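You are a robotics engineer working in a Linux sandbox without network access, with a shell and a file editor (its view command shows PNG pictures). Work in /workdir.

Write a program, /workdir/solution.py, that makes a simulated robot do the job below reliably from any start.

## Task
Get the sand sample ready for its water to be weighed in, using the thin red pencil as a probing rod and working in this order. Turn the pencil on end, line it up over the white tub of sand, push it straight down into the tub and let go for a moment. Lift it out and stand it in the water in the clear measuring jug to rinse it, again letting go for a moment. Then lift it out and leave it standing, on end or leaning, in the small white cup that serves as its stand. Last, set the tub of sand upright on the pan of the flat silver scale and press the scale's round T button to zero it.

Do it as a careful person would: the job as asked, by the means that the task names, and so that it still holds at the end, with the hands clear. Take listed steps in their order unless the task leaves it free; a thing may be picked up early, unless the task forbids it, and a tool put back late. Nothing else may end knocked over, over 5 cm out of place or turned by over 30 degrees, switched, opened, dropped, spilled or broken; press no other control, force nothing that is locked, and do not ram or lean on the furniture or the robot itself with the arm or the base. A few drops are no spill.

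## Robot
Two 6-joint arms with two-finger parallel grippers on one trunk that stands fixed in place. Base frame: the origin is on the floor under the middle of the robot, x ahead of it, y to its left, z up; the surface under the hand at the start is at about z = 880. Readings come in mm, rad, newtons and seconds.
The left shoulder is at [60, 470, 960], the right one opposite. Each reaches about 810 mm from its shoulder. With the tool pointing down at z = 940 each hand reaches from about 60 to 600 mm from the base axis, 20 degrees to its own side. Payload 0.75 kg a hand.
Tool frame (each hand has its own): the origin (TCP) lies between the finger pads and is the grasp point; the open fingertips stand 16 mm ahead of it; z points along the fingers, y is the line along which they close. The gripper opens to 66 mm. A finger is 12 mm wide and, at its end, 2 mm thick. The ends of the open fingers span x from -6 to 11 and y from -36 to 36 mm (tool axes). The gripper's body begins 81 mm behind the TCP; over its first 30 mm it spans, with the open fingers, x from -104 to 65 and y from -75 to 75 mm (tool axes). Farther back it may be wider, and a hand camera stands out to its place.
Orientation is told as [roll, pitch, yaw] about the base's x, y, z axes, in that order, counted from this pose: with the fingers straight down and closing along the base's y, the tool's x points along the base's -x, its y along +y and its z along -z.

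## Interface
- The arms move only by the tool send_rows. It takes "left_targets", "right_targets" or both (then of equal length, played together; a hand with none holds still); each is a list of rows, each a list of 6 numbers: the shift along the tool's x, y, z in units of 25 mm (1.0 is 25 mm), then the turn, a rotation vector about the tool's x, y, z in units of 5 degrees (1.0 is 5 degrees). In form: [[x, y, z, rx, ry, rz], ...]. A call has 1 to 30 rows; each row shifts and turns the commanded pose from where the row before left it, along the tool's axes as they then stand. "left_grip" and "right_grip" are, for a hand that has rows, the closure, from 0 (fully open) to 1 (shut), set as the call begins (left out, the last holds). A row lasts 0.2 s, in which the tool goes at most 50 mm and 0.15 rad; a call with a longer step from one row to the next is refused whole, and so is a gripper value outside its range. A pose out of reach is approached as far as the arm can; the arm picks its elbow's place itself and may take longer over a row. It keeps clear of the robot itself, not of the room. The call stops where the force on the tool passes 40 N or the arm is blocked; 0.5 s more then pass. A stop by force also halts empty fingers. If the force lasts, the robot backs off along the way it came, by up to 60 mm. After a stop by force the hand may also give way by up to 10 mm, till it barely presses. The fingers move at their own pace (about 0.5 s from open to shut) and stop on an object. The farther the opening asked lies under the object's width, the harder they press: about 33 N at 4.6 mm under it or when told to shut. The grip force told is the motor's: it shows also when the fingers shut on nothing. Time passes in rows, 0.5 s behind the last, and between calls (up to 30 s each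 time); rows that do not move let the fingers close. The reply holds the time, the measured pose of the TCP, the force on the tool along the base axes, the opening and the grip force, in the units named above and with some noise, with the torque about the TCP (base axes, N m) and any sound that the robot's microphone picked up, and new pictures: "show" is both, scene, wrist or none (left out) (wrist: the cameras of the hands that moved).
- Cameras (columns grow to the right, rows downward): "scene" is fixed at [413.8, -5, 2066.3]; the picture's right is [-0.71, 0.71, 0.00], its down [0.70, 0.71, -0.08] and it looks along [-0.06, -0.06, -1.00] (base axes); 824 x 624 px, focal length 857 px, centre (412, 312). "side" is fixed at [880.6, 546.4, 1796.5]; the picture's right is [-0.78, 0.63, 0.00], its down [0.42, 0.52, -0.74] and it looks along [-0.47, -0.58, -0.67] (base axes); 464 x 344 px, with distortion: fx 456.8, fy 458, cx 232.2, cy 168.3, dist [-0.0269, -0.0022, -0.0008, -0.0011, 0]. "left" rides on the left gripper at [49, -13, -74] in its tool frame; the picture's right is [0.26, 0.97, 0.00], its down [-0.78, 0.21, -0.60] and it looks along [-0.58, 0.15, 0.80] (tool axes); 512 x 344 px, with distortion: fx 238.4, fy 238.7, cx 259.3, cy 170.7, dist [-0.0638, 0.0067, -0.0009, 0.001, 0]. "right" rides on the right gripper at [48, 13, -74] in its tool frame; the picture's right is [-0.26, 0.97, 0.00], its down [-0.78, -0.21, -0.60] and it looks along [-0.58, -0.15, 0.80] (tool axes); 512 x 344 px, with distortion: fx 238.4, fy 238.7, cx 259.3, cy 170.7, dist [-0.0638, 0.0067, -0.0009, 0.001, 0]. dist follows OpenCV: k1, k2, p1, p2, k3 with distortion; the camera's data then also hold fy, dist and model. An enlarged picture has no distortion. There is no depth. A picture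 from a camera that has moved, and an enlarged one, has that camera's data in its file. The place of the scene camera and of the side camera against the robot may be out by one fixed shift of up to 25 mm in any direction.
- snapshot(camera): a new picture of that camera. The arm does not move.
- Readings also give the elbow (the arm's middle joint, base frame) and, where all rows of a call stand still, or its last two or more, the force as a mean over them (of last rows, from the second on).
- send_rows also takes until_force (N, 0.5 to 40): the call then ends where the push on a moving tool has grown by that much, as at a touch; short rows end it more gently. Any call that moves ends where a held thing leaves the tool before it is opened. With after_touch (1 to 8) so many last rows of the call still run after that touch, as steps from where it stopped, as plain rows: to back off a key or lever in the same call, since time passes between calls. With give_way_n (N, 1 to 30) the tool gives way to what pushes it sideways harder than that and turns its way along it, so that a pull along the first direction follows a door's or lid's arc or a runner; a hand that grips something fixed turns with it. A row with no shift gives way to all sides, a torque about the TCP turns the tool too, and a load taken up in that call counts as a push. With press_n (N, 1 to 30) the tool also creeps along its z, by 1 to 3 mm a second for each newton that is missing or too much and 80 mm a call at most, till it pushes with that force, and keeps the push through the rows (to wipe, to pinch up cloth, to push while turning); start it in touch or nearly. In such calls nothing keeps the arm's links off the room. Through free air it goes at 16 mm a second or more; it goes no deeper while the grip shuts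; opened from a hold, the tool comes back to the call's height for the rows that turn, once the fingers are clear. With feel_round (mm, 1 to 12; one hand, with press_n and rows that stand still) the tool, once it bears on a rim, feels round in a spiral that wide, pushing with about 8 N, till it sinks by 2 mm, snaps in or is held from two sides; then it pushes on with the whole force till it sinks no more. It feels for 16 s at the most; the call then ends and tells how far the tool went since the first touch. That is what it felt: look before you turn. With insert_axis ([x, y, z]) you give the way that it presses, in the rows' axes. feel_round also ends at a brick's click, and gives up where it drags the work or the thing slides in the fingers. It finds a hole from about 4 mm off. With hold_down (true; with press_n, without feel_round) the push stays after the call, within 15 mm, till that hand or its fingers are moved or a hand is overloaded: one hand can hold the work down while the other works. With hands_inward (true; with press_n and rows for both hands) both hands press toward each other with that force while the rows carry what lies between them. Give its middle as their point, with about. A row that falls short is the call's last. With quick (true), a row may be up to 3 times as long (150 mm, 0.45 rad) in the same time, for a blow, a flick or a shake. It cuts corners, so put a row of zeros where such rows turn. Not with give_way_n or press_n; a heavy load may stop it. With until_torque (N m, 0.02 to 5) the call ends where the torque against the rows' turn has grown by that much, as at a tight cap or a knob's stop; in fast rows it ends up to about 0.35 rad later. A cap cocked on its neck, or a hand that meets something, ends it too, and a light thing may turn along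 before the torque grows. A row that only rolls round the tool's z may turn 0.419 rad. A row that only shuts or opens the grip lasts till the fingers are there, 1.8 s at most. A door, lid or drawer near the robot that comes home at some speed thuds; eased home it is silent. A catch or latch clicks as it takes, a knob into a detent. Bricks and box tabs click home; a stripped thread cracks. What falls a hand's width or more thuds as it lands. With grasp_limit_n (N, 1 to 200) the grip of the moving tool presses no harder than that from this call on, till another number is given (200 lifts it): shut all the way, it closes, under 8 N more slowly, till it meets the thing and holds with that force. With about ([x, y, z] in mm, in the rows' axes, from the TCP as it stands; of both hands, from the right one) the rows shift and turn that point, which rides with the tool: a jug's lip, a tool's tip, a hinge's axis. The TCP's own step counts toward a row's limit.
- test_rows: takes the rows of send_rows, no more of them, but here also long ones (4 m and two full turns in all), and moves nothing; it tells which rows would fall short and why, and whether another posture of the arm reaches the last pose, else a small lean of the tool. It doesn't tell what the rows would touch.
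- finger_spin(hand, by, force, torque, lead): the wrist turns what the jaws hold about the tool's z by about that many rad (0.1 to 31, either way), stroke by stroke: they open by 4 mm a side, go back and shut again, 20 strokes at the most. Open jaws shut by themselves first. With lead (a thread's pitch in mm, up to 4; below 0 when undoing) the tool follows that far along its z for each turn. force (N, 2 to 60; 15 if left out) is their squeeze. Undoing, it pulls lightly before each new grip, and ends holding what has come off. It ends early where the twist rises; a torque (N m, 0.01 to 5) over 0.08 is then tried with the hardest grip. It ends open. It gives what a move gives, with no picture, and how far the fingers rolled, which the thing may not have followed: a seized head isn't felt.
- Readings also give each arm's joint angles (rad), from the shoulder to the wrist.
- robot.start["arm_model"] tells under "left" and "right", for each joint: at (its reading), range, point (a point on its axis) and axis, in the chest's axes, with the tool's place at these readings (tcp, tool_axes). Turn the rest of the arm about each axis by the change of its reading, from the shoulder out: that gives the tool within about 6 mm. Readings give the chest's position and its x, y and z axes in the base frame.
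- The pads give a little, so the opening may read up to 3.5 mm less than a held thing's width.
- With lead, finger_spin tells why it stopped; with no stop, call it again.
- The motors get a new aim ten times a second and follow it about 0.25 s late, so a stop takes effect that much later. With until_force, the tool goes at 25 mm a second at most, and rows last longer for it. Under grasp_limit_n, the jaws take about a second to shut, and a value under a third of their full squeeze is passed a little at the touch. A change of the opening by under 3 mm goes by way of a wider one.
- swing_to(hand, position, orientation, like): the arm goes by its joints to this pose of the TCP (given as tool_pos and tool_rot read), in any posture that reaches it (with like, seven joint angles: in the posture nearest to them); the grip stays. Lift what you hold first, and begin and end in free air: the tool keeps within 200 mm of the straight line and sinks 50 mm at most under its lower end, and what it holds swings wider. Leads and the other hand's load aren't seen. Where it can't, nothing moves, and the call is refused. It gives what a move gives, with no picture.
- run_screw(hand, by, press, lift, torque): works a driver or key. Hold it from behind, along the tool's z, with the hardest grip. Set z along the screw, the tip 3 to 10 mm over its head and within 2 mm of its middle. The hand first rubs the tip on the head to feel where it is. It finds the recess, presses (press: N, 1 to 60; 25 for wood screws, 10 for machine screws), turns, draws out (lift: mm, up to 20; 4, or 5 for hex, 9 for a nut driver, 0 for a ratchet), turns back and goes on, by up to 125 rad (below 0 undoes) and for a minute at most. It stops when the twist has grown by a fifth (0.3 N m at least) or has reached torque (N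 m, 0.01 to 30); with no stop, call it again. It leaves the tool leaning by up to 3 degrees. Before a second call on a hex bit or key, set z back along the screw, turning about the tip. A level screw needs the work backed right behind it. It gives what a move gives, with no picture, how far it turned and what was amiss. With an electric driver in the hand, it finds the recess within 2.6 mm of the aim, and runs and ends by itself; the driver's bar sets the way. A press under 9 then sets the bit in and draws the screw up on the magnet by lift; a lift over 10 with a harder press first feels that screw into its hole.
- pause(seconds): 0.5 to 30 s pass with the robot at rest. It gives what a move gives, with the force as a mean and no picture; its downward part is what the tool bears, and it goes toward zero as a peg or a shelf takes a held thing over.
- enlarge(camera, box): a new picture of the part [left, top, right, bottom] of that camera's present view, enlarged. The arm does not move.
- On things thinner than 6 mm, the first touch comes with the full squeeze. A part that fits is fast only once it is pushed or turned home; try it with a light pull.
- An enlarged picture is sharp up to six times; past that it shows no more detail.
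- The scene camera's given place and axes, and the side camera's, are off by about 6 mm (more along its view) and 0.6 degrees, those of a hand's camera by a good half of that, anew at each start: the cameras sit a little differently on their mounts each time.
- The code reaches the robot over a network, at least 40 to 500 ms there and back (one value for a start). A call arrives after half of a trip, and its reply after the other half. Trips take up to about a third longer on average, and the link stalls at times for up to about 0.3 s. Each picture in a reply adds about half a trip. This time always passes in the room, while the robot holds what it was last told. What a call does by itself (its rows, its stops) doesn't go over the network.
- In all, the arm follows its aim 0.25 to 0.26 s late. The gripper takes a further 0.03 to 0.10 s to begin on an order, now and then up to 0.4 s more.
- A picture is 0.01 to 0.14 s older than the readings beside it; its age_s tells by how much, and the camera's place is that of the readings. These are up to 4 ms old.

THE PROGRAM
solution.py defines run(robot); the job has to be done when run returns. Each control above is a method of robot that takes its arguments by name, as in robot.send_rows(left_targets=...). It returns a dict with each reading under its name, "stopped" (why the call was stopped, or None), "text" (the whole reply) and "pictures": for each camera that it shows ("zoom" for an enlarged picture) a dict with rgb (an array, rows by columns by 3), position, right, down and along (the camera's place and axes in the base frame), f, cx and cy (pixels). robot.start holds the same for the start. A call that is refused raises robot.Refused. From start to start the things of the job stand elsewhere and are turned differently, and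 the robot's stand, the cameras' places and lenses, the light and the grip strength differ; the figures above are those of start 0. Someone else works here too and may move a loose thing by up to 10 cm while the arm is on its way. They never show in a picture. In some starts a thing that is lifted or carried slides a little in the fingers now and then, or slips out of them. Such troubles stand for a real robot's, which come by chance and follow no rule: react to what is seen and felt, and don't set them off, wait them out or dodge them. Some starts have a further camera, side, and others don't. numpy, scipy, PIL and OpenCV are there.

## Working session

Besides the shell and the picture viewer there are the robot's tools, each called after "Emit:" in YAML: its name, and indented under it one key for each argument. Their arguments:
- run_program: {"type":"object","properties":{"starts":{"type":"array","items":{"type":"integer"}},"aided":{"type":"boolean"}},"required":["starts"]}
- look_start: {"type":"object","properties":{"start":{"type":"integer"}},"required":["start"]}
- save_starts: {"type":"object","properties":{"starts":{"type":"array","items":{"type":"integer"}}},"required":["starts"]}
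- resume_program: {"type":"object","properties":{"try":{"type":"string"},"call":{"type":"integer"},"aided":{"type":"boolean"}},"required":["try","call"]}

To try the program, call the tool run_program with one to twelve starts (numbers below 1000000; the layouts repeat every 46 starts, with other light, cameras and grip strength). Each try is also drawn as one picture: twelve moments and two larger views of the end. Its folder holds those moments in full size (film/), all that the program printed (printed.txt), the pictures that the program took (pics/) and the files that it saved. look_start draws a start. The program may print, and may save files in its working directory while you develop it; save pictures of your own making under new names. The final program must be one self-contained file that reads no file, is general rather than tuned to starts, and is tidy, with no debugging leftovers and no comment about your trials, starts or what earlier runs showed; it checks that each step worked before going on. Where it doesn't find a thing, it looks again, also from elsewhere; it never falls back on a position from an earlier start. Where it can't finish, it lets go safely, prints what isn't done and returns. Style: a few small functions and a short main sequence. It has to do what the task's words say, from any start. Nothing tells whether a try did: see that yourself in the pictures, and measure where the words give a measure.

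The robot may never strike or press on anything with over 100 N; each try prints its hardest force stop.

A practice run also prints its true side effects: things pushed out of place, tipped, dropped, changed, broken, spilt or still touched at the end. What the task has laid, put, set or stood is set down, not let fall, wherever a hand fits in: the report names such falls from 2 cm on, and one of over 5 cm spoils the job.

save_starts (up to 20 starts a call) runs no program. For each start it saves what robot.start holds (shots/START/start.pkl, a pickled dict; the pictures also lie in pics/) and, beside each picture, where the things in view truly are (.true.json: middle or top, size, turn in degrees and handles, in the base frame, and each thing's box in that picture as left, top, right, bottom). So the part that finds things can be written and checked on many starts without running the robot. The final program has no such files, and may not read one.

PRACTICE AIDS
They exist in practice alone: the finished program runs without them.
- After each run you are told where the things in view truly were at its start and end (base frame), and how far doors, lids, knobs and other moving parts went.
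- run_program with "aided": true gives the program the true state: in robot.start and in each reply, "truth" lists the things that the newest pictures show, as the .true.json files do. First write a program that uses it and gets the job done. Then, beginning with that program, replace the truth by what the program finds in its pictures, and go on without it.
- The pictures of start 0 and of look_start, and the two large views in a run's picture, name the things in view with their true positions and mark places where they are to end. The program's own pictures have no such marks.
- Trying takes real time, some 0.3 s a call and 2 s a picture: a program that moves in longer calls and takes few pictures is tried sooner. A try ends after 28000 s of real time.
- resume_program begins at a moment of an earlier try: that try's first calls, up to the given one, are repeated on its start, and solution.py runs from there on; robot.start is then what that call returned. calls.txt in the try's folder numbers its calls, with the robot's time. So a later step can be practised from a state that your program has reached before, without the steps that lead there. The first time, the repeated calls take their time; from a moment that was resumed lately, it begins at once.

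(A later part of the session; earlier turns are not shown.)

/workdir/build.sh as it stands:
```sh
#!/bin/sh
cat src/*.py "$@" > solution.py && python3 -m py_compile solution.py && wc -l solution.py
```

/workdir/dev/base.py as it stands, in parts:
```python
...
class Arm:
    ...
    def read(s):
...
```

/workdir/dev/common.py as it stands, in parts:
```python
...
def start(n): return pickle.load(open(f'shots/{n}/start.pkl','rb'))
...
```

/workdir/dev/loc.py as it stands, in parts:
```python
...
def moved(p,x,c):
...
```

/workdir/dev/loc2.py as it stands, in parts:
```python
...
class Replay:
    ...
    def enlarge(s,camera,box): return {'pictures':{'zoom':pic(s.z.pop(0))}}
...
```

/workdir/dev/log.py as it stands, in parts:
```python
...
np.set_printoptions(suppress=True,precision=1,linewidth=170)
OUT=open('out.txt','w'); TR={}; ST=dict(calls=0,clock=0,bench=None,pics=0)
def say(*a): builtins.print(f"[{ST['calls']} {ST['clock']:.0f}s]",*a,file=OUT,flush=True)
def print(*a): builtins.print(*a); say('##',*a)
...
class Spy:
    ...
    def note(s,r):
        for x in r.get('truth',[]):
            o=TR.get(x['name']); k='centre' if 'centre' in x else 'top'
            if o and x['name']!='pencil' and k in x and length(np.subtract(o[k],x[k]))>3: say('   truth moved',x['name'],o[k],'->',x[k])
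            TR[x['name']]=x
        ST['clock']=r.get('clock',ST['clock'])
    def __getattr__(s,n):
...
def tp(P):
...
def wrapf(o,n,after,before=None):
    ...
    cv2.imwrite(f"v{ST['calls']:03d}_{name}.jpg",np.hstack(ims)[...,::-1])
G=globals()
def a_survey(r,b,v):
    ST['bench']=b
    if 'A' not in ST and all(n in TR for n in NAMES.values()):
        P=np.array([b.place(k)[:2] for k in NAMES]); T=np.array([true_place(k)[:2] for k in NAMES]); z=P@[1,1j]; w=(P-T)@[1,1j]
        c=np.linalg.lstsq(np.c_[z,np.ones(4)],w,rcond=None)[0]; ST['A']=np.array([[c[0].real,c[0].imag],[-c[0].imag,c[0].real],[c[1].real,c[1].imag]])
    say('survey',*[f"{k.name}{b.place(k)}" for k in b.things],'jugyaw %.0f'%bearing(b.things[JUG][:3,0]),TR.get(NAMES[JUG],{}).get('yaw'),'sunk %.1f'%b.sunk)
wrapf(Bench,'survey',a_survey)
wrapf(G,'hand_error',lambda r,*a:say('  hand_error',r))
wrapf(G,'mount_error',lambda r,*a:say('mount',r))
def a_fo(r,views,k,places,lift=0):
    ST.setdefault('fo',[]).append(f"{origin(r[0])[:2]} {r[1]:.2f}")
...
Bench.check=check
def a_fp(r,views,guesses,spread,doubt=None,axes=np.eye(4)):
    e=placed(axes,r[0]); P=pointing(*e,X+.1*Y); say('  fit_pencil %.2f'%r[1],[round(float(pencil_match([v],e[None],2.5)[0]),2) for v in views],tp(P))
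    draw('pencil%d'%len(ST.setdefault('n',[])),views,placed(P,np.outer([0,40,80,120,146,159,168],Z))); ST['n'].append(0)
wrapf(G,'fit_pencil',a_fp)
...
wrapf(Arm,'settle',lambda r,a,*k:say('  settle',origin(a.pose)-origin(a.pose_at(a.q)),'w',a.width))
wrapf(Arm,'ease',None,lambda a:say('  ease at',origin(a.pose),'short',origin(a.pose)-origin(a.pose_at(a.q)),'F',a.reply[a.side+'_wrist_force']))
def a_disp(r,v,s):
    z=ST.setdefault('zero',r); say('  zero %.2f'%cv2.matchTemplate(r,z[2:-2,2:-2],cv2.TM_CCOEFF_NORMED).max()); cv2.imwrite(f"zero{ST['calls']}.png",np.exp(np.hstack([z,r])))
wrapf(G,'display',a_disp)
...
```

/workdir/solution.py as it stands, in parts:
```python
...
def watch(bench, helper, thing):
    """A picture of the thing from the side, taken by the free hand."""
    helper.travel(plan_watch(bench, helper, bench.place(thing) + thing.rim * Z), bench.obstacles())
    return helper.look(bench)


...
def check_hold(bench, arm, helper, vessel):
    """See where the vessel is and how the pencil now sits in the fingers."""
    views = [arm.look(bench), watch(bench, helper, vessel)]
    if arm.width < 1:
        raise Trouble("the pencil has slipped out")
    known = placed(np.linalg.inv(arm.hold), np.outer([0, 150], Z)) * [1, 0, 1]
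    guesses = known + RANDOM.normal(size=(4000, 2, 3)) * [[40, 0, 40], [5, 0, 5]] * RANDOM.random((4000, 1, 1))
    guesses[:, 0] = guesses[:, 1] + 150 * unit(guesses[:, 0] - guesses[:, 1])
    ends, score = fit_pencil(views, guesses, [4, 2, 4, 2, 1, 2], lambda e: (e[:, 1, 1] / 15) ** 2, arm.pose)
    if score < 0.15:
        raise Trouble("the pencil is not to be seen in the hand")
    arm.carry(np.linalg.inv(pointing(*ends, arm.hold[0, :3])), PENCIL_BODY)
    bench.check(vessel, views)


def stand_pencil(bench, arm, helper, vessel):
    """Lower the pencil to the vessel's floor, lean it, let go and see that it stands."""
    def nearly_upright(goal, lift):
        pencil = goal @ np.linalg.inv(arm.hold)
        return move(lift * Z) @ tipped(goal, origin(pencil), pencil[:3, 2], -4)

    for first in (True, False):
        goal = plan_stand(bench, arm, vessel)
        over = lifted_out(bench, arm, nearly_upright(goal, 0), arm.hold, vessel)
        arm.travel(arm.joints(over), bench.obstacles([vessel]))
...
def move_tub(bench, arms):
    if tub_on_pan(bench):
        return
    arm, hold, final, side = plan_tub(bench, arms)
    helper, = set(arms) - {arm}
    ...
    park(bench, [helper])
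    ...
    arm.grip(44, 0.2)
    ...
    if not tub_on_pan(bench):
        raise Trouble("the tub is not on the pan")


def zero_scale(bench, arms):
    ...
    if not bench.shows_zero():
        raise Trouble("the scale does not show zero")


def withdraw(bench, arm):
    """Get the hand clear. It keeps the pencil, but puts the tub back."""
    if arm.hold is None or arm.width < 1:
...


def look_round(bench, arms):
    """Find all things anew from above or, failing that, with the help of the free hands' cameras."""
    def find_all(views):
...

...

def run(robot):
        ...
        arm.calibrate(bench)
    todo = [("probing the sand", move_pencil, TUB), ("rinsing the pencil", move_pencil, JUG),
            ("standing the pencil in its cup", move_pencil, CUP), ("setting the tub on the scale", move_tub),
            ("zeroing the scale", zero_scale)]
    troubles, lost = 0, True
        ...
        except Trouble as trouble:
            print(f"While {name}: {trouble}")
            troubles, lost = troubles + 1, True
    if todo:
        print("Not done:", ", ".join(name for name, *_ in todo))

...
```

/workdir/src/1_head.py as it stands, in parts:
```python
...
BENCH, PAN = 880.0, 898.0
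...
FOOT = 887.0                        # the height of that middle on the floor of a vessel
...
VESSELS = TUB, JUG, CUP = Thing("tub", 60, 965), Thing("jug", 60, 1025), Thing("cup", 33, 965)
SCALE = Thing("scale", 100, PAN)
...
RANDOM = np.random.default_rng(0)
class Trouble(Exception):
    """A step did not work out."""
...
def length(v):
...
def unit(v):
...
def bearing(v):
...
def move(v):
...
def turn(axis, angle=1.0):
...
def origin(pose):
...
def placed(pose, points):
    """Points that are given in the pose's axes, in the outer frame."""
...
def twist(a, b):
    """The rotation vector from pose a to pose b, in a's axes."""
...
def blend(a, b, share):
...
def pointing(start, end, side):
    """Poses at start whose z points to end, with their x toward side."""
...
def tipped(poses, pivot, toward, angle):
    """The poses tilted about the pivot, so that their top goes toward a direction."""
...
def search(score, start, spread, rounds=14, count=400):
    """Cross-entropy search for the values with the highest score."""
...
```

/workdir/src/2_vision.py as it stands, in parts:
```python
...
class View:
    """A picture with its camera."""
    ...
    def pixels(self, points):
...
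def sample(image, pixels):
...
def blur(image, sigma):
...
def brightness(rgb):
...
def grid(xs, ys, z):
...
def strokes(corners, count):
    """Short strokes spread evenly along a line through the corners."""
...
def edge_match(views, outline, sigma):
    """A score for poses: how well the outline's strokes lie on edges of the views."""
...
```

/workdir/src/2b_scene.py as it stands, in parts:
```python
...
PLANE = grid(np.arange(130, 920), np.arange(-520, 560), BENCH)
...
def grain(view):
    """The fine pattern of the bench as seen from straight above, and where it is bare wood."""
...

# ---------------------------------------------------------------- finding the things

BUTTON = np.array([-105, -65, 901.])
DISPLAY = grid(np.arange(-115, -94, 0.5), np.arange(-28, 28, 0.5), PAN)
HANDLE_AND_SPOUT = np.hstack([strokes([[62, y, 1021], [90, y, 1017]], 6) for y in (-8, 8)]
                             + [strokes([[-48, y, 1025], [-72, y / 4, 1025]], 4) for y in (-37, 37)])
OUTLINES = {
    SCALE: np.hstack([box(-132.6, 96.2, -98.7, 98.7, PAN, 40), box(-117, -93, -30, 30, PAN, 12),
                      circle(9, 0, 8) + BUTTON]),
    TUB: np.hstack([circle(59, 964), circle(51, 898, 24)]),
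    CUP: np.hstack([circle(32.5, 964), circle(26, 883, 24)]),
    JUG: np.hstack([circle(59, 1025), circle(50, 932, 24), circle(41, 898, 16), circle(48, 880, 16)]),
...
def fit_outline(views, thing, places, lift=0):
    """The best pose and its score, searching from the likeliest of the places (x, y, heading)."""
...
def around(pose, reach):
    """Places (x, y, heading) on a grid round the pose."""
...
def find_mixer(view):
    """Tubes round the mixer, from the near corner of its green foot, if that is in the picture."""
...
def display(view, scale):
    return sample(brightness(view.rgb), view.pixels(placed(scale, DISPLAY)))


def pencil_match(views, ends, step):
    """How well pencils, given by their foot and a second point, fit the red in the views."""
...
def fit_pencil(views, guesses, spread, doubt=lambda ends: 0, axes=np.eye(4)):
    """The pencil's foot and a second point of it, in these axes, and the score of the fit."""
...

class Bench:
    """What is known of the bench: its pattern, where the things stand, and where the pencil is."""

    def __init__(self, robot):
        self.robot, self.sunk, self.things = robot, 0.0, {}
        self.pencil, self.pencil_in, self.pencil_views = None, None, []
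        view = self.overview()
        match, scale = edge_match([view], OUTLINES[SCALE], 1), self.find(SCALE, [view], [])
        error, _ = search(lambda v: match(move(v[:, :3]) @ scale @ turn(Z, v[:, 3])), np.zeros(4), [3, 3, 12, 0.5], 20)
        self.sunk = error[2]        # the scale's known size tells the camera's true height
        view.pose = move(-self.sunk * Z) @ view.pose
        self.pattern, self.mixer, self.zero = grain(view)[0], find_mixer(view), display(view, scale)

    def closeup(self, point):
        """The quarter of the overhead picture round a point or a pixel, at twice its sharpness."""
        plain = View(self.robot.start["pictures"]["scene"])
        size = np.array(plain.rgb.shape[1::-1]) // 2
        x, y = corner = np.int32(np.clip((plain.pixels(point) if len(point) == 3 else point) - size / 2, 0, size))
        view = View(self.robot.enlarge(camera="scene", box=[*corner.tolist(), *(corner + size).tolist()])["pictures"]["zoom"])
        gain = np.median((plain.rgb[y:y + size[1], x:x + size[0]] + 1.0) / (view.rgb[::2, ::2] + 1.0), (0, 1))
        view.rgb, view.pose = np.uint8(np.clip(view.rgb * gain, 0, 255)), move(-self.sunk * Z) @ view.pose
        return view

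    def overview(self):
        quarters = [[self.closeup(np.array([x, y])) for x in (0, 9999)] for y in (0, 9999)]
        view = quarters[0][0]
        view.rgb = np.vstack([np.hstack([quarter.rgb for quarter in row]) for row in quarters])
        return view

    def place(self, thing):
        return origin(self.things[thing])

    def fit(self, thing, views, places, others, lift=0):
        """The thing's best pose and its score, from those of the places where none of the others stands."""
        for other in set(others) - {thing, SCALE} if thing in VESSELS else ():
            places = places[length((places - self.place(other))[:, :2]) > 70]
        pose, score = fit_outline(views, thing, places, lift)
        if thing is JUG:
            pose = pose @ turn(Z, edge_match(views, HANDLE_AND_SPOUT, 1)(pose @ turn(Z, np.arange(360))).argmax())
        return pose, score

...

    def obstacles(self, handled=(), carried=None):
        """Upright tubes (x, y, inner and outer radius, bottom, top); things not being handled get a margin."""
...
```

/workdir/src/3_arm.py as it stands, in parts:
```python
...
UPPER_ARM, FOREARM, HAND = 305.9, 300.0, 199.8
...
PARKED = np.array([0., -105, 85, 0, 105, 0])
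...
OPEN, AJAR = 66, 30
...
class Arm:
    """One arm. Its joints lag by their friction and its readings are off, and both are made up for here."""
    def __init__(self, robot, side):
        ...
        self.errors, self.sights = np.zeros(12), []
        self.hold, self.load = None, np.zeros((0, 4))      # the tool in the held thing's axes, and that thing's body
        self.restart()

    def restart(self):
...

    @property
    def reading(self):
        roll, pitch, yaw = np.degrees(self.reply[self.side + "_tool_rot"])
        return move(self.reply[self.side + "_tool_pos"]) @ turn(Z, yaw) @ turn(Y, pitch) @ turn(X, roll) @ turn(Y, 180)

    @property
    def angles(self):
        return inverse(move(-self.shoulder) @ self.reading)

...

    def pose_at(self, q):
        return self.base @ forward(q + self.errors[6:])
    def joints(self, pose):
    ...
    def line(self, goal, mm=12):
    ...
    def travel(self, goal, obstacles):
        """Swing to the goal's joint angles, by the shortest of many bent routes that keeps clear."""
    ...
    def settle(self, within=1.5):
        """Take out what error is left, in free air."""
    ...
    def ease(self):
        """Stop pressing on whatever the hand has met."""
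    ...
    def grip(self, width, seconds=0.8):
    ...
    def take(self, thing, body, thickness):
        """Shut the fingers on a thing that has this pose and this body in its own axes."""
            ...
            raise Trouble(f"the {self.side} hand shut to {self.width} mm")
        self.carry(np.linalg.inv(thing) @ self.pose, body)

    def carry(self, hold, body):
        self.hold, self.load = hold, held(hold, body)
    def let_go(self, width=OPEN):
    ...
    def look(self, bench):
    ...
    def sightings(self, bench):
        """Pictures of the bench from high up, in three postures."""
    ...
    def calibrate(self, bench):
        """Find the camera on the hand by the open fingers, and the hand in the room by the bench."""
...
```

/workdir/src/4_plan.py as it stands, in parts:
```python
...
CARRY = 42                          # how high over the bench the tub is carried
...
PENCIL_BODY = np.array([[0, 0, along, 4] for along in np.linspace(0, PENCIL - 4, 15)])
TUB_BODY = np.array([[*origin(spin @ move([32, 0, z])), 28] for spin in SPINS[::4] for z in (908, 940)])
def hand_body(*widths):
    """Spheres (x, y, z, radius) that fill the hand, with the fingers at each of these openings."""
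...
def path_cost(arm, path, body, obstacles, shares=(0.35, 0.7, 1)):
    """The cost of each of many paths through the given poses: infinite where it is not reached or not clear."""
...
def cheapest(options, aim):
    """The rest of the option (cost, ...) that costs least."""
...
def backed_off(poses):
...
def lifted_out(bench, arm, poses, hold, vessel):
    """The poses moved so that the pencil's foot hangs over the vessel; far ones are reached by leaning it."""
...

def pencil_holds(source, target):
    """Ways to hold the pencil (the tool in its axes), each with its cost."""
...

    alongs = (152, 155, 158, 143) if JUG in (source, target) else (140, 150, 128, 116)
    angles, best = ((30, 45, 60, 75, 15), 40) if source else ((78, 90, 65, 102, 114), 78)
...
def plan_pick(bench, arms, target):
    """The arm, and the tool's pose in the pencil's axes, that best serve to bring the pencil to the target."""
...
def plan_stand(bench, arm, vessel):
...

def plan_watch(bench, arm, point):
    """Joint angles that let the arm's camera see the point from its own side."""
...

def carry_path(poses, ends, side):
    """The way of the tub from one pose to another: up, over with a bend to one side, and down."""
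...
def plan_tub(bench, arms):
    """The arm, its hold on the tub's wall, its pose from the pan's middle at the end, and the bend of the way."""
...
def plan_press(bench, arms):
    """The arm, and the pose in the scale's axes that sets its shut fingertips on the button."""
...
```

View /workdir/dev/a.png

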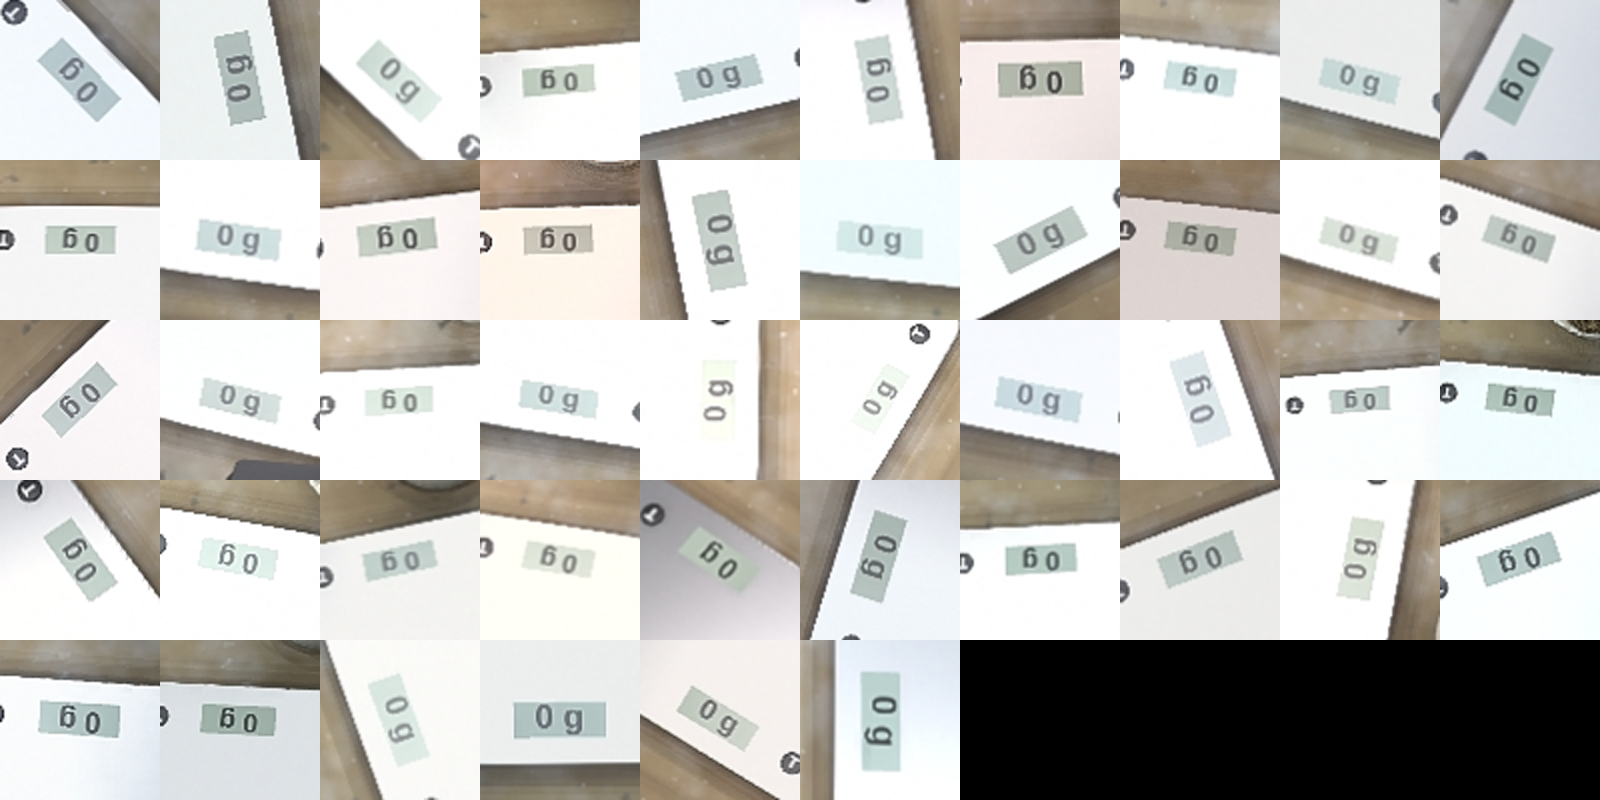

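```bash
cd /workdir && cp -r src dev/src_ctx4 && python3 - <<'E'
import re
def sub(f,a,b):
    s=open(f).read(); assert s.count(a)==1,(f,a,s.count(a)); open(f,'w').write(s.replace(a,b))
f='src/2b_scene.py'
sub(f,"DISPLAY = grid(np.arange(-115, -94, 0.5), np.arange(-28, 28, 0.5), PAN)","DISPLAY = grid(np.arange(-119, -91, 0.5), np.arange(-31, 31, 0.5), PAN)")
sub(f,"""HANDLE_AND_SPOUT = np.hstack([strokes([[62, y, 1021], [90, y, 1017]], 6) for y in (-8, 8)]""","""HANDLE_AND_SPOUT = np.hstack([strokes([[62, y, 1021], [90, y, 1017]], 6) for y in (-9, 9)]""")
sub(f,"""    return sample(brightness(view.rgb), view.pixels(placed(scale, DISPLAY)))
""","""    return blur(sample(brightness(view.rgb), view.pixels(placed(scale, DISPLAY))), 1.5)
""")
s=open(f).read(); i=s.index("class Bench:"); j=s.index("    def obstacles(")
s=s[:i]+'''class Bench:
    """What is known of the bench: its pattern, where the things stand, and where the pencil is."""

    def __init__(self, robot):
        self.robot, self.sunk, self.things, self.mixer = robot, 0.0, {}, []
        self.pencil, self.pencil_in, self.pencil_views, self.stood_in = None, None, [], None

    def learn(self):
        """Take in the bench's pattern and the scale's zero. The scale's size tells the camera's true height."""
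        view = self.overview()
        match, scale = edge_match([view], OUTLINES[SCALE], 1), self.find(SCALE, [view], [])
        error, _ = search(lambda v: match(move(v[:, :3]) @ scale @ turn(Z, v[:, 3])), np.zeros(4), [3, 3, 12, .5], 20)
        self.zero = display(view, move(error[:3]) @ scale @ turn(Z, error[3]))[10:-10, 10:-10]
        self.sunk, view.pose = self.sunk + error[2], move(-error[2] * Z) @ view.pose
        self.pattern, self.mixer = grain(view)[0], find_mixer(view)

    def zoom(self, pixel):
        """The quarter of the overhead picture round a pixel, at twice its sharpness."""
        plain = self.robot.start["pictures"]["scene"]["rgb"]
        size = np.array(plain.shape[1::-1]) // 2
        x, y = corner = np.int32(np.clip(pixel - size / 2, 0, size))
        reply = self.robot.enlarge(camera="scene", box=np.r_[corner, corner + size].tolist())
        view = View(reply["pictures"]["zoom"])
        gain = np.median((plain[y:y + size[1], x:x + size[0]] + 1.0) / (view.rgb[::2, ::2] + 1.0), (0, 1))
        view.rgb, view.pose = np.uint8(np.clip(view.rgb * gain, 0, 255)), move(-self.sunk * Z) @ view.pose
        return view

    def closeup(self, thing):
        return self.zoom(View(self.robot.start["pictures"]["scene"]).pixels(self.place(thing) + thing.rim * Z))

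    def overview(self):
        quarters = [[self.zoom(np.array([x, y])) for x in (0, 9999)] for y in (0, 9999)]
        view = quarters[0][0]
        view.rgb = np.vstack([np.hstack([quarter.rgb for quarter in row]) for row in quarters])
        return view

    def place(self, thing):
        return origin(self.things[thing])

    def fit(self, thing, views, places, others, lift=0):
        """The thing's best pose and its score, from those of the places where none of the others stands."""
        for other in set(others) - {thing, SCALE} if thing in VESSELS else ():
            places = places[length((places - self.place(other))[:, :2]) > 70]
        return fit_outline(views, thing, places, lift)

    def find(self, thing, views, others):
        headings = (-24, -12, 0, 12, 24) if thing is SCALE else (0,)
        places = np.vstack([grid(range(200, 820, 5), range(-360, 440, 5), h).reshape(-1, 3) for h in headings])
        pose, score = self.fit(thing, views, places, others)
        if score < 0.3 / len(views):
            raise Trouble(f"the {thing.name} is not to be seen")
        if thing is TUB and length(origin(pose) - self.place(SCALE)) < SCALE.radius:
            pose, _ = self.fit(TUB, views, around(pose, 4), others, PAN - BENCH)
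        if thing is JUG:
            pose = pose @ turn(Z, edge_match(views, HANDLE_AND_SPOUT, 1)(pose @ turn(Z, np.arange(360))).argmax())
        return pose

    def survey(self, views):
        for count, thing in enumerate(OUTLINES):
            self.things[thing] = self.find(thing, views, list(OUTLINES)[:count])

    def check(self, thing, views):
        """Refine a thing's place from near by; it must not have been moved."""
        known = self.things[thing]
        (pose, score), (_, elsewhere) = (self.fit(thing, views, around(known, reach), self.things, known[2, 3])
                                         for reach in (4, 120))
        if score < max(0.1, elsewhere / 1.25):
            raise Trouble(f"the {thing.name} is no longer where it was")
        self.things[thing] = pose

    def shows_zero(self, view):
        return cv2.matchTemplate(display(view, self.things[SCALE]), self.zero, cv2.TM_CCOEFF_NORMED).max() > 0.85

    def pencil_guesses(self, view, vessel):
        """Pencils that lean on the vessel's rim or, without a vessel, lie along the red on the bench."""
        if vessel:
            radii = np.column_stack([0.8 * np.sqrt(RANDOM.random(6000)), np.ones(6000)]) * (vessel.radius - 6)
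            ends = origin(turn(Z, RANDOM.uniform(0, 360, radii.shape)) @ move(radii[..., None] * X))
            return ends + self.place(vessel) + np.outer([FOOT, vessel.rim], Z)
        top = sample(view.redness, view.pixels(PLANE + 4 * Z))
        red = PLANE[blur(top, 1) - cv2.morphologyEx(top, cv2.MORPH_OPEN, np.ones((13, 13))) > 0.08] + 4 * Z
        a, b = RANDOM.choice(np.vstack([red, PLANE[::99, ::99].reshape(-1, 3) + 4 * Z]), (2, 20000))
        a, b = (end[abs(length(b - a) - 110) < 40] for end in (a, b))
        return placed(pointing((a + b) / 2, b, Z), np.outer([-80, 80], Z))

    def fit_resting(self, views, vessel, guesses=None):
        def doubt(ends):
            off_rim = length((ends[:, 1] - self.place(vessel))[:, :2]) - vessel.radius + 6
            return (off_rim / 25) ** 2 + ((ends[:, 0, 2] - FOOT) / 25) ** 2

        if guesses is None:
            guesses = np.vstack([self.pencil_guesses(view, vessel) for view in views])
        if vessel:
            return fit_pencil(views, guesses, [3, 3, 1, 3, 3, 0], doubt)
        return fit_pencil(views, guesses, [3, 3, 0, 3, 3, 0])

    def find_pencil(self, views, vessels):
        fits = {vessel: self.fit_resting(views, vessel) for vessel in vessels}
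        vessel = max(fits, key=lambda vessel: fits[vessel][1])
        ends, _ = fits[vessel]
        if max(pencil_match([view], ends[None], 2.5)[0] for view in views) < (0.35 if vessel else 0.45):
            raise Trouble("the pencil is not to be seen")
        self.pencil, self.pencil_in, self.pencil_views = pointing(*ends, -Z), vessel, views

    def check_pencil(self, view):
        """Refine the pencil's pose by a new view from near by; it must not have been moved."""
        reach = (self.pencil_in.rim - self.pencil[2, 3]) / self.pencil[2, 2] if self.pencil_in else 160
        scatter = RANDOM.normal(size=(3000, 2, 3)) * RANDOM.random((3000, 2, 1)) * [10, 10, 0]
        guesses = placed(self.pencil, np.outer([0, reach], Z)) + scatter
        self.pencil_views = self.pencil_views + [view]
        ends, _ = self.fit_resting(self.pencil_views, self.pencil_in, guesses)
        elsewhere, _ = self.fit_resting([view], self.pencil_in)
        here, there = pencil_match([view], np.array([ends, elsewhere]), 2.5)
        if here < max(0.15, there - 0.2):
            raise Trouble("the pencil is no longer where it was")
        self.pencil = pointing(*ends, self.pencil[:3, 0])

'''+s[j:]
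s=s.replace('''class Bench:''','''def fit_held(views, tool, hold):
    """How the pencil now sits in the fingers. It lies between the pads, and most likely as it did before."""
    def doubt(ends):
        top = ends[:, 0] + 150 * unit(ends[:, 1] - ends[:, 0])
        slid, swung = top - known[1], ends[:, 0] - top - known[0] + known[1]
        change = np.log1p((length(slid) / 4) ** 2) + np.log1p((length(swung) / 8) ** 2)
        return 0.02 * change + (top[:, 1] / 15) ** 2 + (swung[:, 1] / 35) ** 2

    known = placed(np.linalg.inv(hold), np.outer([0, 150], Z)) * [1, 0, 1]
    guesses = known + RANDOM.normal(size=(4000, 2, 3)) * [[50, 0, 50], [5, 0, 5]] * RANDOM.random((4000, 1, 1))
    along = unit(guesses[:, 1] - guesses[:, 0])
    guesses[:, 1] -= along * RANDOM.normal(size=(4000, 1)) * RANDOM.random((4000, 1)) * 12
    guesses[:, 0] = guesses[:, 1] - 150 * along
    ends, score = fit_pencil(views, guesses, [4, 2, 4, 2, 1, 2], doubt, tool)
    if score < 0.1:
        raise Trouble("the pencil is not to be seen in the hand")
    return np.linalg.inv(pointing(*ends, hold[0, :3]))


class Bench:''')
open(f,'w').write(s)

f='src/3_arm.py'
sub(f,'''    def pose_at(self, q):''','''    @property
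    def tubes(self):
        """The hand and the forearm as obstacles for the other arm."""
        wrist, elbow = origin(self.pose @ move(-HAND * Z)), self.reply[self.side + "_elbow"]
        points = np.vstack([np.linspace(origin(self.pose), wrist, 3), np.linspace(wrist, elbow, 3)[1:]])
        return [[x, y, -99, 80, z - 80, z + 80] for x, y, z in points]

    def pose_at(self, q):''')
sub(f,'''        self.carry(np.linalg.inv(thing) @ self.pose, body)
''','''        self.carry(np.linalg.inv(thing) @ self.pose, body)
        self.taken_from = thing
''')
sub(f,'''        self.hold, self.load = None, np.zeros((0, 4))      # the tool in the held thing's axes, and that thing's body
''','''        self.hold, self.load = None, np.zeros((0, 4))      # the tool in the held thing's axes, and that thing's body
        self.taken_from = None
''')

f='src/4_plan.py'
s=open(f).read(); i=s.index("def plan_watch"); j=s.index("def carry_path")
s=s[:i]+'''def plan_watch(bench, arm, other, point):
    """Joint angles that let the arm's camera see the point, if possible side-on to the other hand."""
    sides, ranges, heights = np.reshape(np.meshgrid(range(-70, 71, 10), (290, 340, 400), (1090, 1130)), (3, -1))
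    around_point = move(point * [1, 1, 0]) @ turn(Z, bearing(arm.shoulder - point) + sides)
    places = origin(around_point @ move(np.outer(ranges, X) + np.outer(heights, Z)))
    poses = pointing(places, point, -Z) @ turn(Y, 20)
    head_on = 1 - abs(unit(places - point) @ other.pose[:3, 1])
    q, body = arm.joints(poses), hand_body(OPEN) + [0, 0, 0, 35]
    costs = path_cost(arm, [poses], body, bench.obstacles() + other.tubes) + ranges / 100 + 5 * head_on
    costs += np.maximum(abs(q[:, 0]) - 80, 0) + abs(sides) / 70 + 0.5 * RANDOM.random(len(q))
    return cheapest(zip(costs, q), "look from the side")[0]


'''+s[j:]
s=s.replace("alongs = (152, 155, 158, 143) if JUG in (source, target) else (140, 150, 128, 116)","alongs = {JUG: (150, 156, 142, 130, 118), None: (140, 150, 128, 116)}.get(source, (140, 150, 128, 116))\n    alongs = (152, 155, 158, 143) if target is JUG else alongs")
s=s.replace("alongs = {JUG: (150, 156, 142, 130, 118), None: (140, 150, 128, 116)}.get(source, (140, 150, 128, 116))","alongs = (152, 158, 143, 130, 118) if source is JUG else (140, 150, 128, 116)")
open(f,'w').write(s)
E
cat > src/5_job.py <<'E'
# ---------------------------------------------------------------- the job

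def park(bench, arms):
    for arm in arms:
        arm.travel(PARKED, bench.obstacles())


def watch(bench, helper, arm, thing):
    """A picture of the thing from the side, taken by the free hand."""
    helper.travel(plan_watch(bench, helper, arm, bench.place(thing) + thing.rim * Z), bench.obstacles() + arm.tubes)
    return helper.look(bench)


def take_pencil(bench, arms, arm, hold):
    park(bench, set(arms) - {arm})
    arm.travel(arm.joints(backed_off(bench.pencil @ hold)), bench.obstacles())
    bench.check_pencil(arm.look(bench))
    arm.grip(AJAR, 0.2)
    arm.line(blend(backed_off(bench.pencil @ hold), bench.pencil @ hold, 0.65))
    arm.settle()
    bench.check_pencil(arm.look(bench))
    if bench.pencil_in:
        arm.line(bench.pencil @ hold, 5)
        arm.settle(1)
    else:
        arm.line(move(-4 * Z) @ bench.pencil @ hold, 5)
        arm.ease()
    arm.take(bench.pencil, PENCIL_BODY, 8)
    source, bench.pencil_in, bench.stood_in = bench.pencil_in, None, None
    arm.line(lifted_out(bench, arm, arm.pose, arm.hold, source))


def check_hold(bench, arm, helper, vessel):
    """See where the vessel is and how the pencil now sits in the fingers."""
    views = [watch(bench, helper, arm, vessel), arm.look(bench), bench.closeup(vessel)]
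    if arm.width < 1:
        raise Trouble("the pencil has slipped out")
    arm.carry(fit_held(views, arm.pose, arm.hold), PENCIL_BODY)
    bench.check(vessel, views)


def line_up(bench, arm, helper, vessel):
    """Bring the pencil's foot over the vessel. Returns the pose that the pencil is to have in it."""
    for checked in (False, True):
        goal = plan_stand(bench, arm, vessel)
        over = lifted_out(bench, arm, straightened(goal, arm.hold), arm.hold, vessel)
        arm.travel(arm.joints(over), bench.obstacles([vessel]))
        arm.settle(3)
        if not checked:
            check_hold(bench, arm, helper, vessel)
    return goal


def stand_pencil(bench, arm, helper, vessel):
    """Lower the pencil to the vessel's floor, lean it, let go and see that it stands."""
    goal = line_up(bench, arm, helper, vessel)
    over, straight = arm.pose, straightened(goal, arm.hold)
    bench.check(vessel, [helper.look(bench), bench.closeup(vessel)])
    arm.line(move(12 * Z) @ straight)
    arm.look(bench)
    arm.line(move(8 * Z) @ straight)
    arm.settle()
    arm.line(move(-Z) @ straight, 4)
    arm.line(move(-Z) @ goal, 4)
    arm.ease()
    if arm.width < 1:
        raise Trouble("the pencil has slipped out")
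    arm.let_go(OPEN if vessel is TUB else AJAR)
    bench.stood_in = vessel
    arm.line(over if vessel is TUB else backed_off(arm.pose), 25)
    arm.grip(OPEN, 4 if vessel is TUB else 1)
    view = watch(bench, helper, arm, vessel)
    park(bench, [helper, arm])
    bench.find_pencil([view, bench.closeup(vessel)], [vessel])


def move_pencil(bench, arms, vessel):
    """Stand the pencil in the vessel. Where no one hold leads there, it is first stood anew in the tub."""
    for _ in range(4):
        if bench.pencil_in is bench.stood_in is vessel:
            return
        target = vessel
        if all(arm.hold is None for arm in arms):
            try:
                plan = plan_pick(bench, arms, vessel)
            except Trouble:
                target = JUG if vessel is CUP else TUB
                plan = plan_pick(bench, arms, target)
            take_pencil(bench, arms, *plan)
        stand_pencil(bench, *sorted(arms, key=lambda arm: arm.hold is None), target)
    raise Trouble(f"the pencil leans out of the way to the {vessel.name}")


def set_down(arm, pose):
    arm.line(move(15 * Z) @ pose)
    arm.settle(3)
    arm.line(move(-8 * Z) @ pose, 4)
    arm.ease()
    arm.let_go(44)
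    arm.line(move(45 * Z) @ pose)
    arm.let_go()


def tub_on_pan(bench):
    return length((bench.place(TUB) - bench.place(SCALE))[:2]) < 36


def move_tub(bench, arms):
    if tub_on_pan(bench):
        return
    arm, hold, final, side = plan_tub(bench, arms)
    helper, = set(arms) - {arm}
    arm.travel(arm.joints(move(bench.place(TUB) + 45 * Z) @ hold), bench.obstacles())
    arm.grip(44, 0.2)
    bench.check(TUB, [watch(bench, helper, arm, TUB), arm.look(bench), bench.closeup(TUB)])
    park(bench, [helper])
    arm.line(move(bench.place(TUB) + 32 * Z) @ hold)
    arm.settle()
    bench.check(TUB, [arm.look(bench), bench.closeup(TUB)])
    pick = move(bench.place(TUB)) @ hold
    arm.line(pick, 8)
    arm.take(move(bench.place(TUB)), TUB_BODY, 14)
    for pose in carry_path(pick, move(bench.place(SCALE) + (PAN - BENCH) * Z) @ final, side):
        arm.line(pose)
        arm.settle(4)
    bench.check(SCALE, [arm.look(bench), bench.closeup(SCALE)])
    set_down(arm, move(bench.place(SCALE) + (PAN - BENCH) * Z) @ final)
    bench.things[TUB] = move(bench.place(SCALE) + (PAN - BENCH) * Z)
    look_round(bench, arms)
    if not tub_on_pan(bench):
        raise Trouble("the tub is not on the pan")


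def zero_scale(bench, arms):
    arm, press = plan_press(bench, arms)
    arm.travel(arm.joints(move(50 * Z) @ bench.things[SCALE] @ press), bench.obstacles())
    bench.check(SCALE, [arm.look(bench), bench.closeup(SCALE)])
    press = bench.things[SCALE] @ press
    arm.grip(0)
    arm.line(move(15 * Z) @ press)
    arm.settle()
    arm.line(move(-8 * Z) @ press, 4)
    arm.line(move(50 * Z) @ press, 20)
    arm.let_go()
    near = arm.look(bench)
    park(bench, arms)
    if not (bench.shows_zero(bench.closeup(SCALE)) or bench.shows_zero(near)):
        raise Trouble("the scale does not show zero")


def withdraw(bench, arm):
    """Get the hand clear. It keeps the pencil, but puts the tub back."""
    if arm.hold is None or arm.width < 1:
        if origin(arm.pose)[2] < 1100:
            arm.let_go(np.clip(arm.width, AJAR, OPEN))
            arm.line(backed_off(arm.pose))
        arm.let_go()
    elif len(arm.load) == len(TUB_BODY):
        arm.line(move(CARRY * Z) @ arm.taken_from @ arm.hold)
        set_down(arm, arm.taken_from @ arm.hold)
    else:
        foot = origin(arm.pose @ np.linalg.inv(arm.hold))
        for vessel in VESSELS:
            if length((foot - bench.place(vessel))[:2]) < vessel.radius and foot[2] < vessel.rim + 10:
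                arm.line(lifted_out(bench, arm, arm.pose, arm.hold, vessel))


def put_back(bench, arm):
    """Leave what the hand still holds where it was taken from."""
    withdraw(bench, arm)
    if arm.hold is not None:
        pose = arm.taken_from @ arm.hold
        arm.travel(arm.joints(move(150 * Z) @ pose), bench.obstacles())
        set_down(arm, pose)


def look_round(bench, arms):
    """Find all things anew from above or, failing that, with the help of the free hands' cameras."""
    def find_all(views):
        bench.survey(views)
        if len(free) == len(arms):
            bench.find_pencil(views, [None, *VESSELS])

    free = [arm for arm in arms if arm.hold is None]
    park(bench, arms)
    try:
        find_all([bench.overview()])
    except Trouble:
        find_all([arm.learn(bench, *shot) for arm in free for shot in arm.sightings(bench)] + [bench.overview()])


def get_ready(bench, arms):
    park(bench, arms)
    bench.learn()
    for arm in arms:
        arm.calibrate(bench)
    look_round(bench, arms)


def run(robot):
    bench, arms = Bench(robot), [Arm(robot, side) for side in ("left", "right")]
    todo = [("finding the things", get_ready), ("probing the sand", move_pencil, TUB),
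            ("rinsing the pencil", move_pencil, JUG), ("standing the pencil in its cup", move_pencil, CUP),
            ("setting the tub on the scale", move_tub), ("zeroing the scale", zero_scale)]
    troubles, lost = 0, False
    while todo and troubles < 8:
        name, step, *details = todo[0]
        try:
            if lost and step is not get_ready:
                for arm in arms:
                    with suppress(Trouble):
                        withdraw(bench, arm)
                look_round(bench, arms)
            lost = False
            step(bench, arms, *details)
            print("Done:", todo.pop(0)[0])
        except (Trouble, robot.Refused) as trouble:
            print(f"While {name}: {trouble}")
            troubles, lost = troubles + 1, True
    if todo:
        for arm in arms:
            with suppress(Trouble, robot.Refused):
                put_back(bench, arm)
                park(bench, [arm])
        print("Not done:", ", ".join(name for name, *_ in todo))
E
python3 - <<'E'
f='/workdir/src/4_plan.py'
s=open(f).read()
s=s.replace('''def pencil_holds(''','''def straightened(pose, hold):
    """The tool's pose with the pencil's last four degrees of lean taken out."""
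    pencil = pose @ np.linalg.inv(hold)
    return tipped(pose, origin(pencil), pencil[:3, 2], -4)


def pencil_holds(''')
open(f,'w').write(s)
f='/workdir/dev/log.py'
s=open(f).read()
s=s.replace("""wrapf(G,'hand_error',lambda r,*a:say('  hand_error',r))
wrapf(G,'mount_error',lambda r,*a:say('mount',r))
""","""def b_learn(a,b,v,q): ST['pre']=a.pose_at(q),len(a.sights)
def a_learn(r,a,b,v,q):
    p,n=ST['pre']; P=a.pose_at(q); say('  learn',a.side,origin(P)-origin(p),'%.1fdeg'%length(twist(p,P)),'' if len(a.sights)>n else 'NO MATCH',a.errors if len(a.sights)==3 else '')
wrapf(Arm,'learn',a_learn,b_learn)
wrapf(G,'mount_camera',lambda r,v,c,m:say('mount',origin(r)-origin(c)))
def pack(v): return dict(jpg=cv2.imencode('.png',v.rgb)[1],pose=v.pose,focal=v.focal,centre=v.centre,dist=v.dist)
def dump(name,views,**k): pickle.dump(dict(views=[pack(v) for v in views],truth=dict(TR),A=ST.get('A'),**k),open(f"d{ST['calls']:03d}_{name}.pkl",'wb'))
wrapf(G,'fit_held',None,lambda views,tool,hold:dump('held',views,tool=tool,hold=hold))
wrapf(G,'plan_watch',lambda r,b,a,o,p:say('  watch',a.side,r.round(),'side-on %.2f'%abs(unit(origin(a.pose_at(r))-p)@o.pose[:3,1])))
""")
s=s.replace("""cv2.matchTemplate(r,z[2:-2,2:-2],cv2.TM_CCOEFF_NORMED).max()); cv2.imwrite(f"zero{ST['calls']}.png",np.exp(np.hstack([z,r])))""","""cv2.matchTemplate(r,z[10:-10,10:-10],cv2.TM_CCOEFF_NORMED).max()); cv2.imwrite(f"zero{ST['calls']}.png",np.uint8(np.exp(np.hstack([z,r]))-10))""")
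s=s.replace("""            TR[x['name']]=x
""","""            if o and x['name']=='pencil' and length(np.subtract(o[k],x[k]))>15 and not any(a.hold is not None for a in ARMS): say('   pencil moved',o[k],'->',x[k],[origin(a.pose) for a in ARMS])
            TR[x['name']]=x
""")
s=s.replace("OUT=open(","ARMS=[]; OUT=open(")
s=s.replace("""say('   truth moved',x['name'],o[k],'->',x[k])""","""say('   truth moved',x['name'],o[k],'->',x[k]) if not any(len(a.load)==len(TUB_BODY) for a in ARMS) else 0""")
s=s.replace("G=globals()\n","G=globals()\nwrapf(Arm,'__init__',lambda r,a,*k:ARMS.append(a))\n")
s=s.replace("""def a_fp(r,views,guesses,spread,doubt=None,axes=np.eye(4)):
    e=placed(axes,r[0]);""","""def a_fp(r,views,guesses,spread,doubt=None,axes=np.eye(4)):
    if r[1]<0.16 and spread[0]==3: return
    e=placed(axes,r[0]);""")
s=s.replace("""    ST['bench']=b
""","""    if 'bench' not in ST: dump('survey',v,things={k.name:p for k,p in b.things.items()})
    ST['bench']=b
""")
s=s.replace("""wrapf(Arm,'ease',None,lambda a:say('  ease at',origin(a.pose),'short',origin(a.pose)-origin(a.pose_at(a.q)),'F',a.reply[a.side+'_wrist_force']))""","""wrapf(Arm,'ease',None,lambda a:say('  ease at',origin(a.pose),'short',origin(a.pose)-origin(a.pose_at(a.q)),'F',a.reply[a.side+'_wrist_force'],tp(a.pose@np.linalg.inv(a.hold)) if len(a.load)==15 else TR['sand tub']['foot_top_z'] if len(a.load) else ''))""")
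open(f,'w').write(s)
E
LC_ALL=C ./build.sh dev/log.py && cat dev/o1.py
```

```text
1177 solution.py
exec(open('dev/offline.py').read())
for n in eval(sys.argv[1]):
    b,t=true_bench(n); f=Fake(n); arms=[Arm(f,s) for s in('left','right')]; out=[]; t0=time.time()
    for a in arms: a.q=PARKED
    tilt=lambda T:int(np.degrees(np.arccos(np.clip(-T[2,2],-1,1))))
    try:
        for v in VESSELS:
            a,h=plan_pick(b,arms,v); a.q=a.joints(lifted_out(b,a,b.pencil@h,h,b.pencil_in)); a.hold=h; pk=b.pencil@h; b.pencil_in=None
            g=plan_stand(b,a,v); P=g@np.linalg.inv(h); c=stand_options(b,a,h,v)[1].min()
            out.append(f"{a.side[0]} al{tilt(h)}{'u' if h[2,0]>0 else 'd'} s{placed(h,np.array([[PAD,0,9]]))[0,2]:.0f} t{tilt(pk)}>{tilt(g)} c{c:.1f}")
            if v is TUB: P=tipped(P,origin(P),P[:3,2],30)
            b.pencil,b.pencil_in=pointing(origin(P),origin(P@move(Z)),-Z),v
            plan_watch(b,arms[a.side=='left'],b.place(v)+v.rim*Z)
        a,h,fin,side=plan_tub(b,arms); out.append(f"{a.side[0]} t{tilt(h)}{'u' if h[2,0]>0 else 'd'} side{side} turn{length(twist(h,fin)):.0f} short{length(origin(fin@np.linalg.inv(h))):.0f}")
        for v in(TUB,SCALE): plan_watch(b,arms[a.side=='left'],b.place(v)+v.rim*Z)
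        b.things[TUB]=move(b.place(SCALE)+18*Z); a,p=plan_press(b,arms); out.append(f"{a.side[0]} t{tilt(p)}")
    except Trouble as e: out.append('!! '+str(e))
    print(n,' | '.join(out),f'{time.time()-t0:.0f}s',flush=True)
```

```bash
cd /workdir && sed -i 's/arm.travel(arm.joints(over), bench.obstacles(\[vessel\]))/arm.travel(arm.joints(over), bench.obstacles([vessel]) + helper.tubes)/' src/5_job.py && sed -i 's/plan_watch(b,arms\[a.side==.left.\],b/plan_watch(b,arms[a.side=="left"],a,b/g' dev/o1.py && LC_ALL=C ./build.sh dev/log.py && python3 dev/o1.py "[2]" && python3 -m pyflakes solution.py 2>/dev/null | head
```

```text
1177 solution.py
2 l al90d s140 t0>93 c2.9 | l al45u s159 t77>56 c5.0 | l al45u s159 t48>65 c2.5 | r t21u side0 turn0 short0 | r t9 5s
```

Emit:
run_program:
  starts: [2]
  aided: true

```text
start 2: the program ran to its end; ended at 386 s after 178 calls; force stops 0; side effects: none; picture: runs/022_start2/film.png
truly, at the start (base frame, mm): pencil middle [241.0, 87.0, 884.0], turned 96.0 degrees; sand tub middle [330.0, -50.0, 923.0], turned -90.0 degrees; measuring jug middle [580.0, 221.0, 952.0], turned 31.0 degrees; dosing cup middle [514.0, 67.0, 923.0], turned -96.0 degrees; kitchen scale pan top [538.0, -130.0, 898.0], turned -90.0 degrees; kitchen scale tare button middle [433.0, -195.0, 899.0], slid to -0.0 (shut 0.0, open 2.0); mixer switch middle [566.0, 460.0, 1157.0], turned to -60.0 degrees (shut -60.0, open 60.0); belt start button middle [554.0, -556.0, 943.0], slid to -0.0 (shut 0.0, open 4.0); gauging trowel middle [330.0, -755.0, 908.0], turned -90.0 degrees; marker pen middle [240.0, -230.0, 889.0], turned -90.0 degrees; belt stop button middle [554.0, -622.0, 943.0], slid to -0.0 (shut 0.0, open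 4.0); mixer paddle middle [640.0, 460.0, 977.0], turned to -0.0 degrees (shut 0.0, open 360.0); belt direction switch middle [617.0, -556.0, 944.0], turned to -35.0 degrees (shut -35.0, open 35.0); mixing bowl middle [640.0, 460.0, 965.0], turned -90.0 degrees; belt speed switch middle [617.0, -622.0, 944.0], turned to -35.0 degrees (shut -35.0, open 35.0); mixer head middle [725.0, 460.0, 1180.0], slid to 0.0 (shut 0.0, open 170.0)
truly, at the end (base frame, mm): pencil middle [491.0, 66.0, 959.0], turned -1.0 degrees; sand tub middle [543.0, -124.0, 941.0], turned -95.0 degrees; measuring jug middle [579.0, 222.0, 952.0], turned 29.0 degrees; dosing cup middle [514.0, 68.0, 923.0], turned -96.0 degrees; kitchen scale pan top [538.0, -130.0, 898.0], turned -90.0 degrees; kitchen scale tare button middle [433.0, -195.0, 899.0], slid to -0.0 (shut 0.0, open 2.0); gauging trowel middle [330.0, -755.0, 908.0], turned -90.0 degrees; belt start button middle [554.0, -556.0, 943.0], slid to -0.0 (shut 0.0, open 4.0); marker pen middle [240.0, -230.0, 889.0], turned -90.0 degrees; belt stop button middle [554.0, -622.0, 943.0], slid to -0.0 (shut 0.0, open 4.0); belt direction switch middle [617.0, -556.0, 944.0], turned to -35.0 degrees (shut -35.0, open 35.0); mixing bowl middle [640.0, 460.0, 965.0], turned -90.0 degrees; belt speed switch middle [617.0, -622.0, 944.0], turned to -35.0 degrees (shut -35.0, open 35.0); mixer head middle [725.0, 460.0, 1180.0], slid to 0.0 (shut 0.0, open 170.0)
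truly, parts that move: kitchen scale tare button slides from 0 (shut) to 2 (open) mm: -0 at the start, -0 to 2 on the way, -0 at the end; mixer switch turns from -60 (shut) to 60 (open) degrees: -60 at the start, -60 to -60 on the way, -60 at the end; belt start button slides from 0 (shut) to 4 (open) mm: -0 at the start, -0 to -0 on the way, -0 at the end; belt stop button slides from 0 (shut) to 4 (open) mm: -0 at the start, -0 to -0 on the way, -0 at the end; mixer paddle turns from 0 (shut) to 360 (open) degrees: -0 at the start, -0 to -0 on the way, -0 at the end; belt direction switch turns from -35 (shut) to 35 (open) degrees: -35 at the start, -35 to -35 on the way, -35 at the end; belt speed switch turns from -35 (shut) to 35 (open) degrees: -35 at the start, -35 to -35 on the way, -35 at the end; mixer head slides from 0 (shut) to 170 (open) mm: 0 at the start, 0 to 0 on the way, 0 at the end
Done: finding the things
Done: probing the sand
Done: rinsing the pencil
Done: standing the pencil in its cup
Done: setting the tub on the scale
Done: zeroing the scale
```

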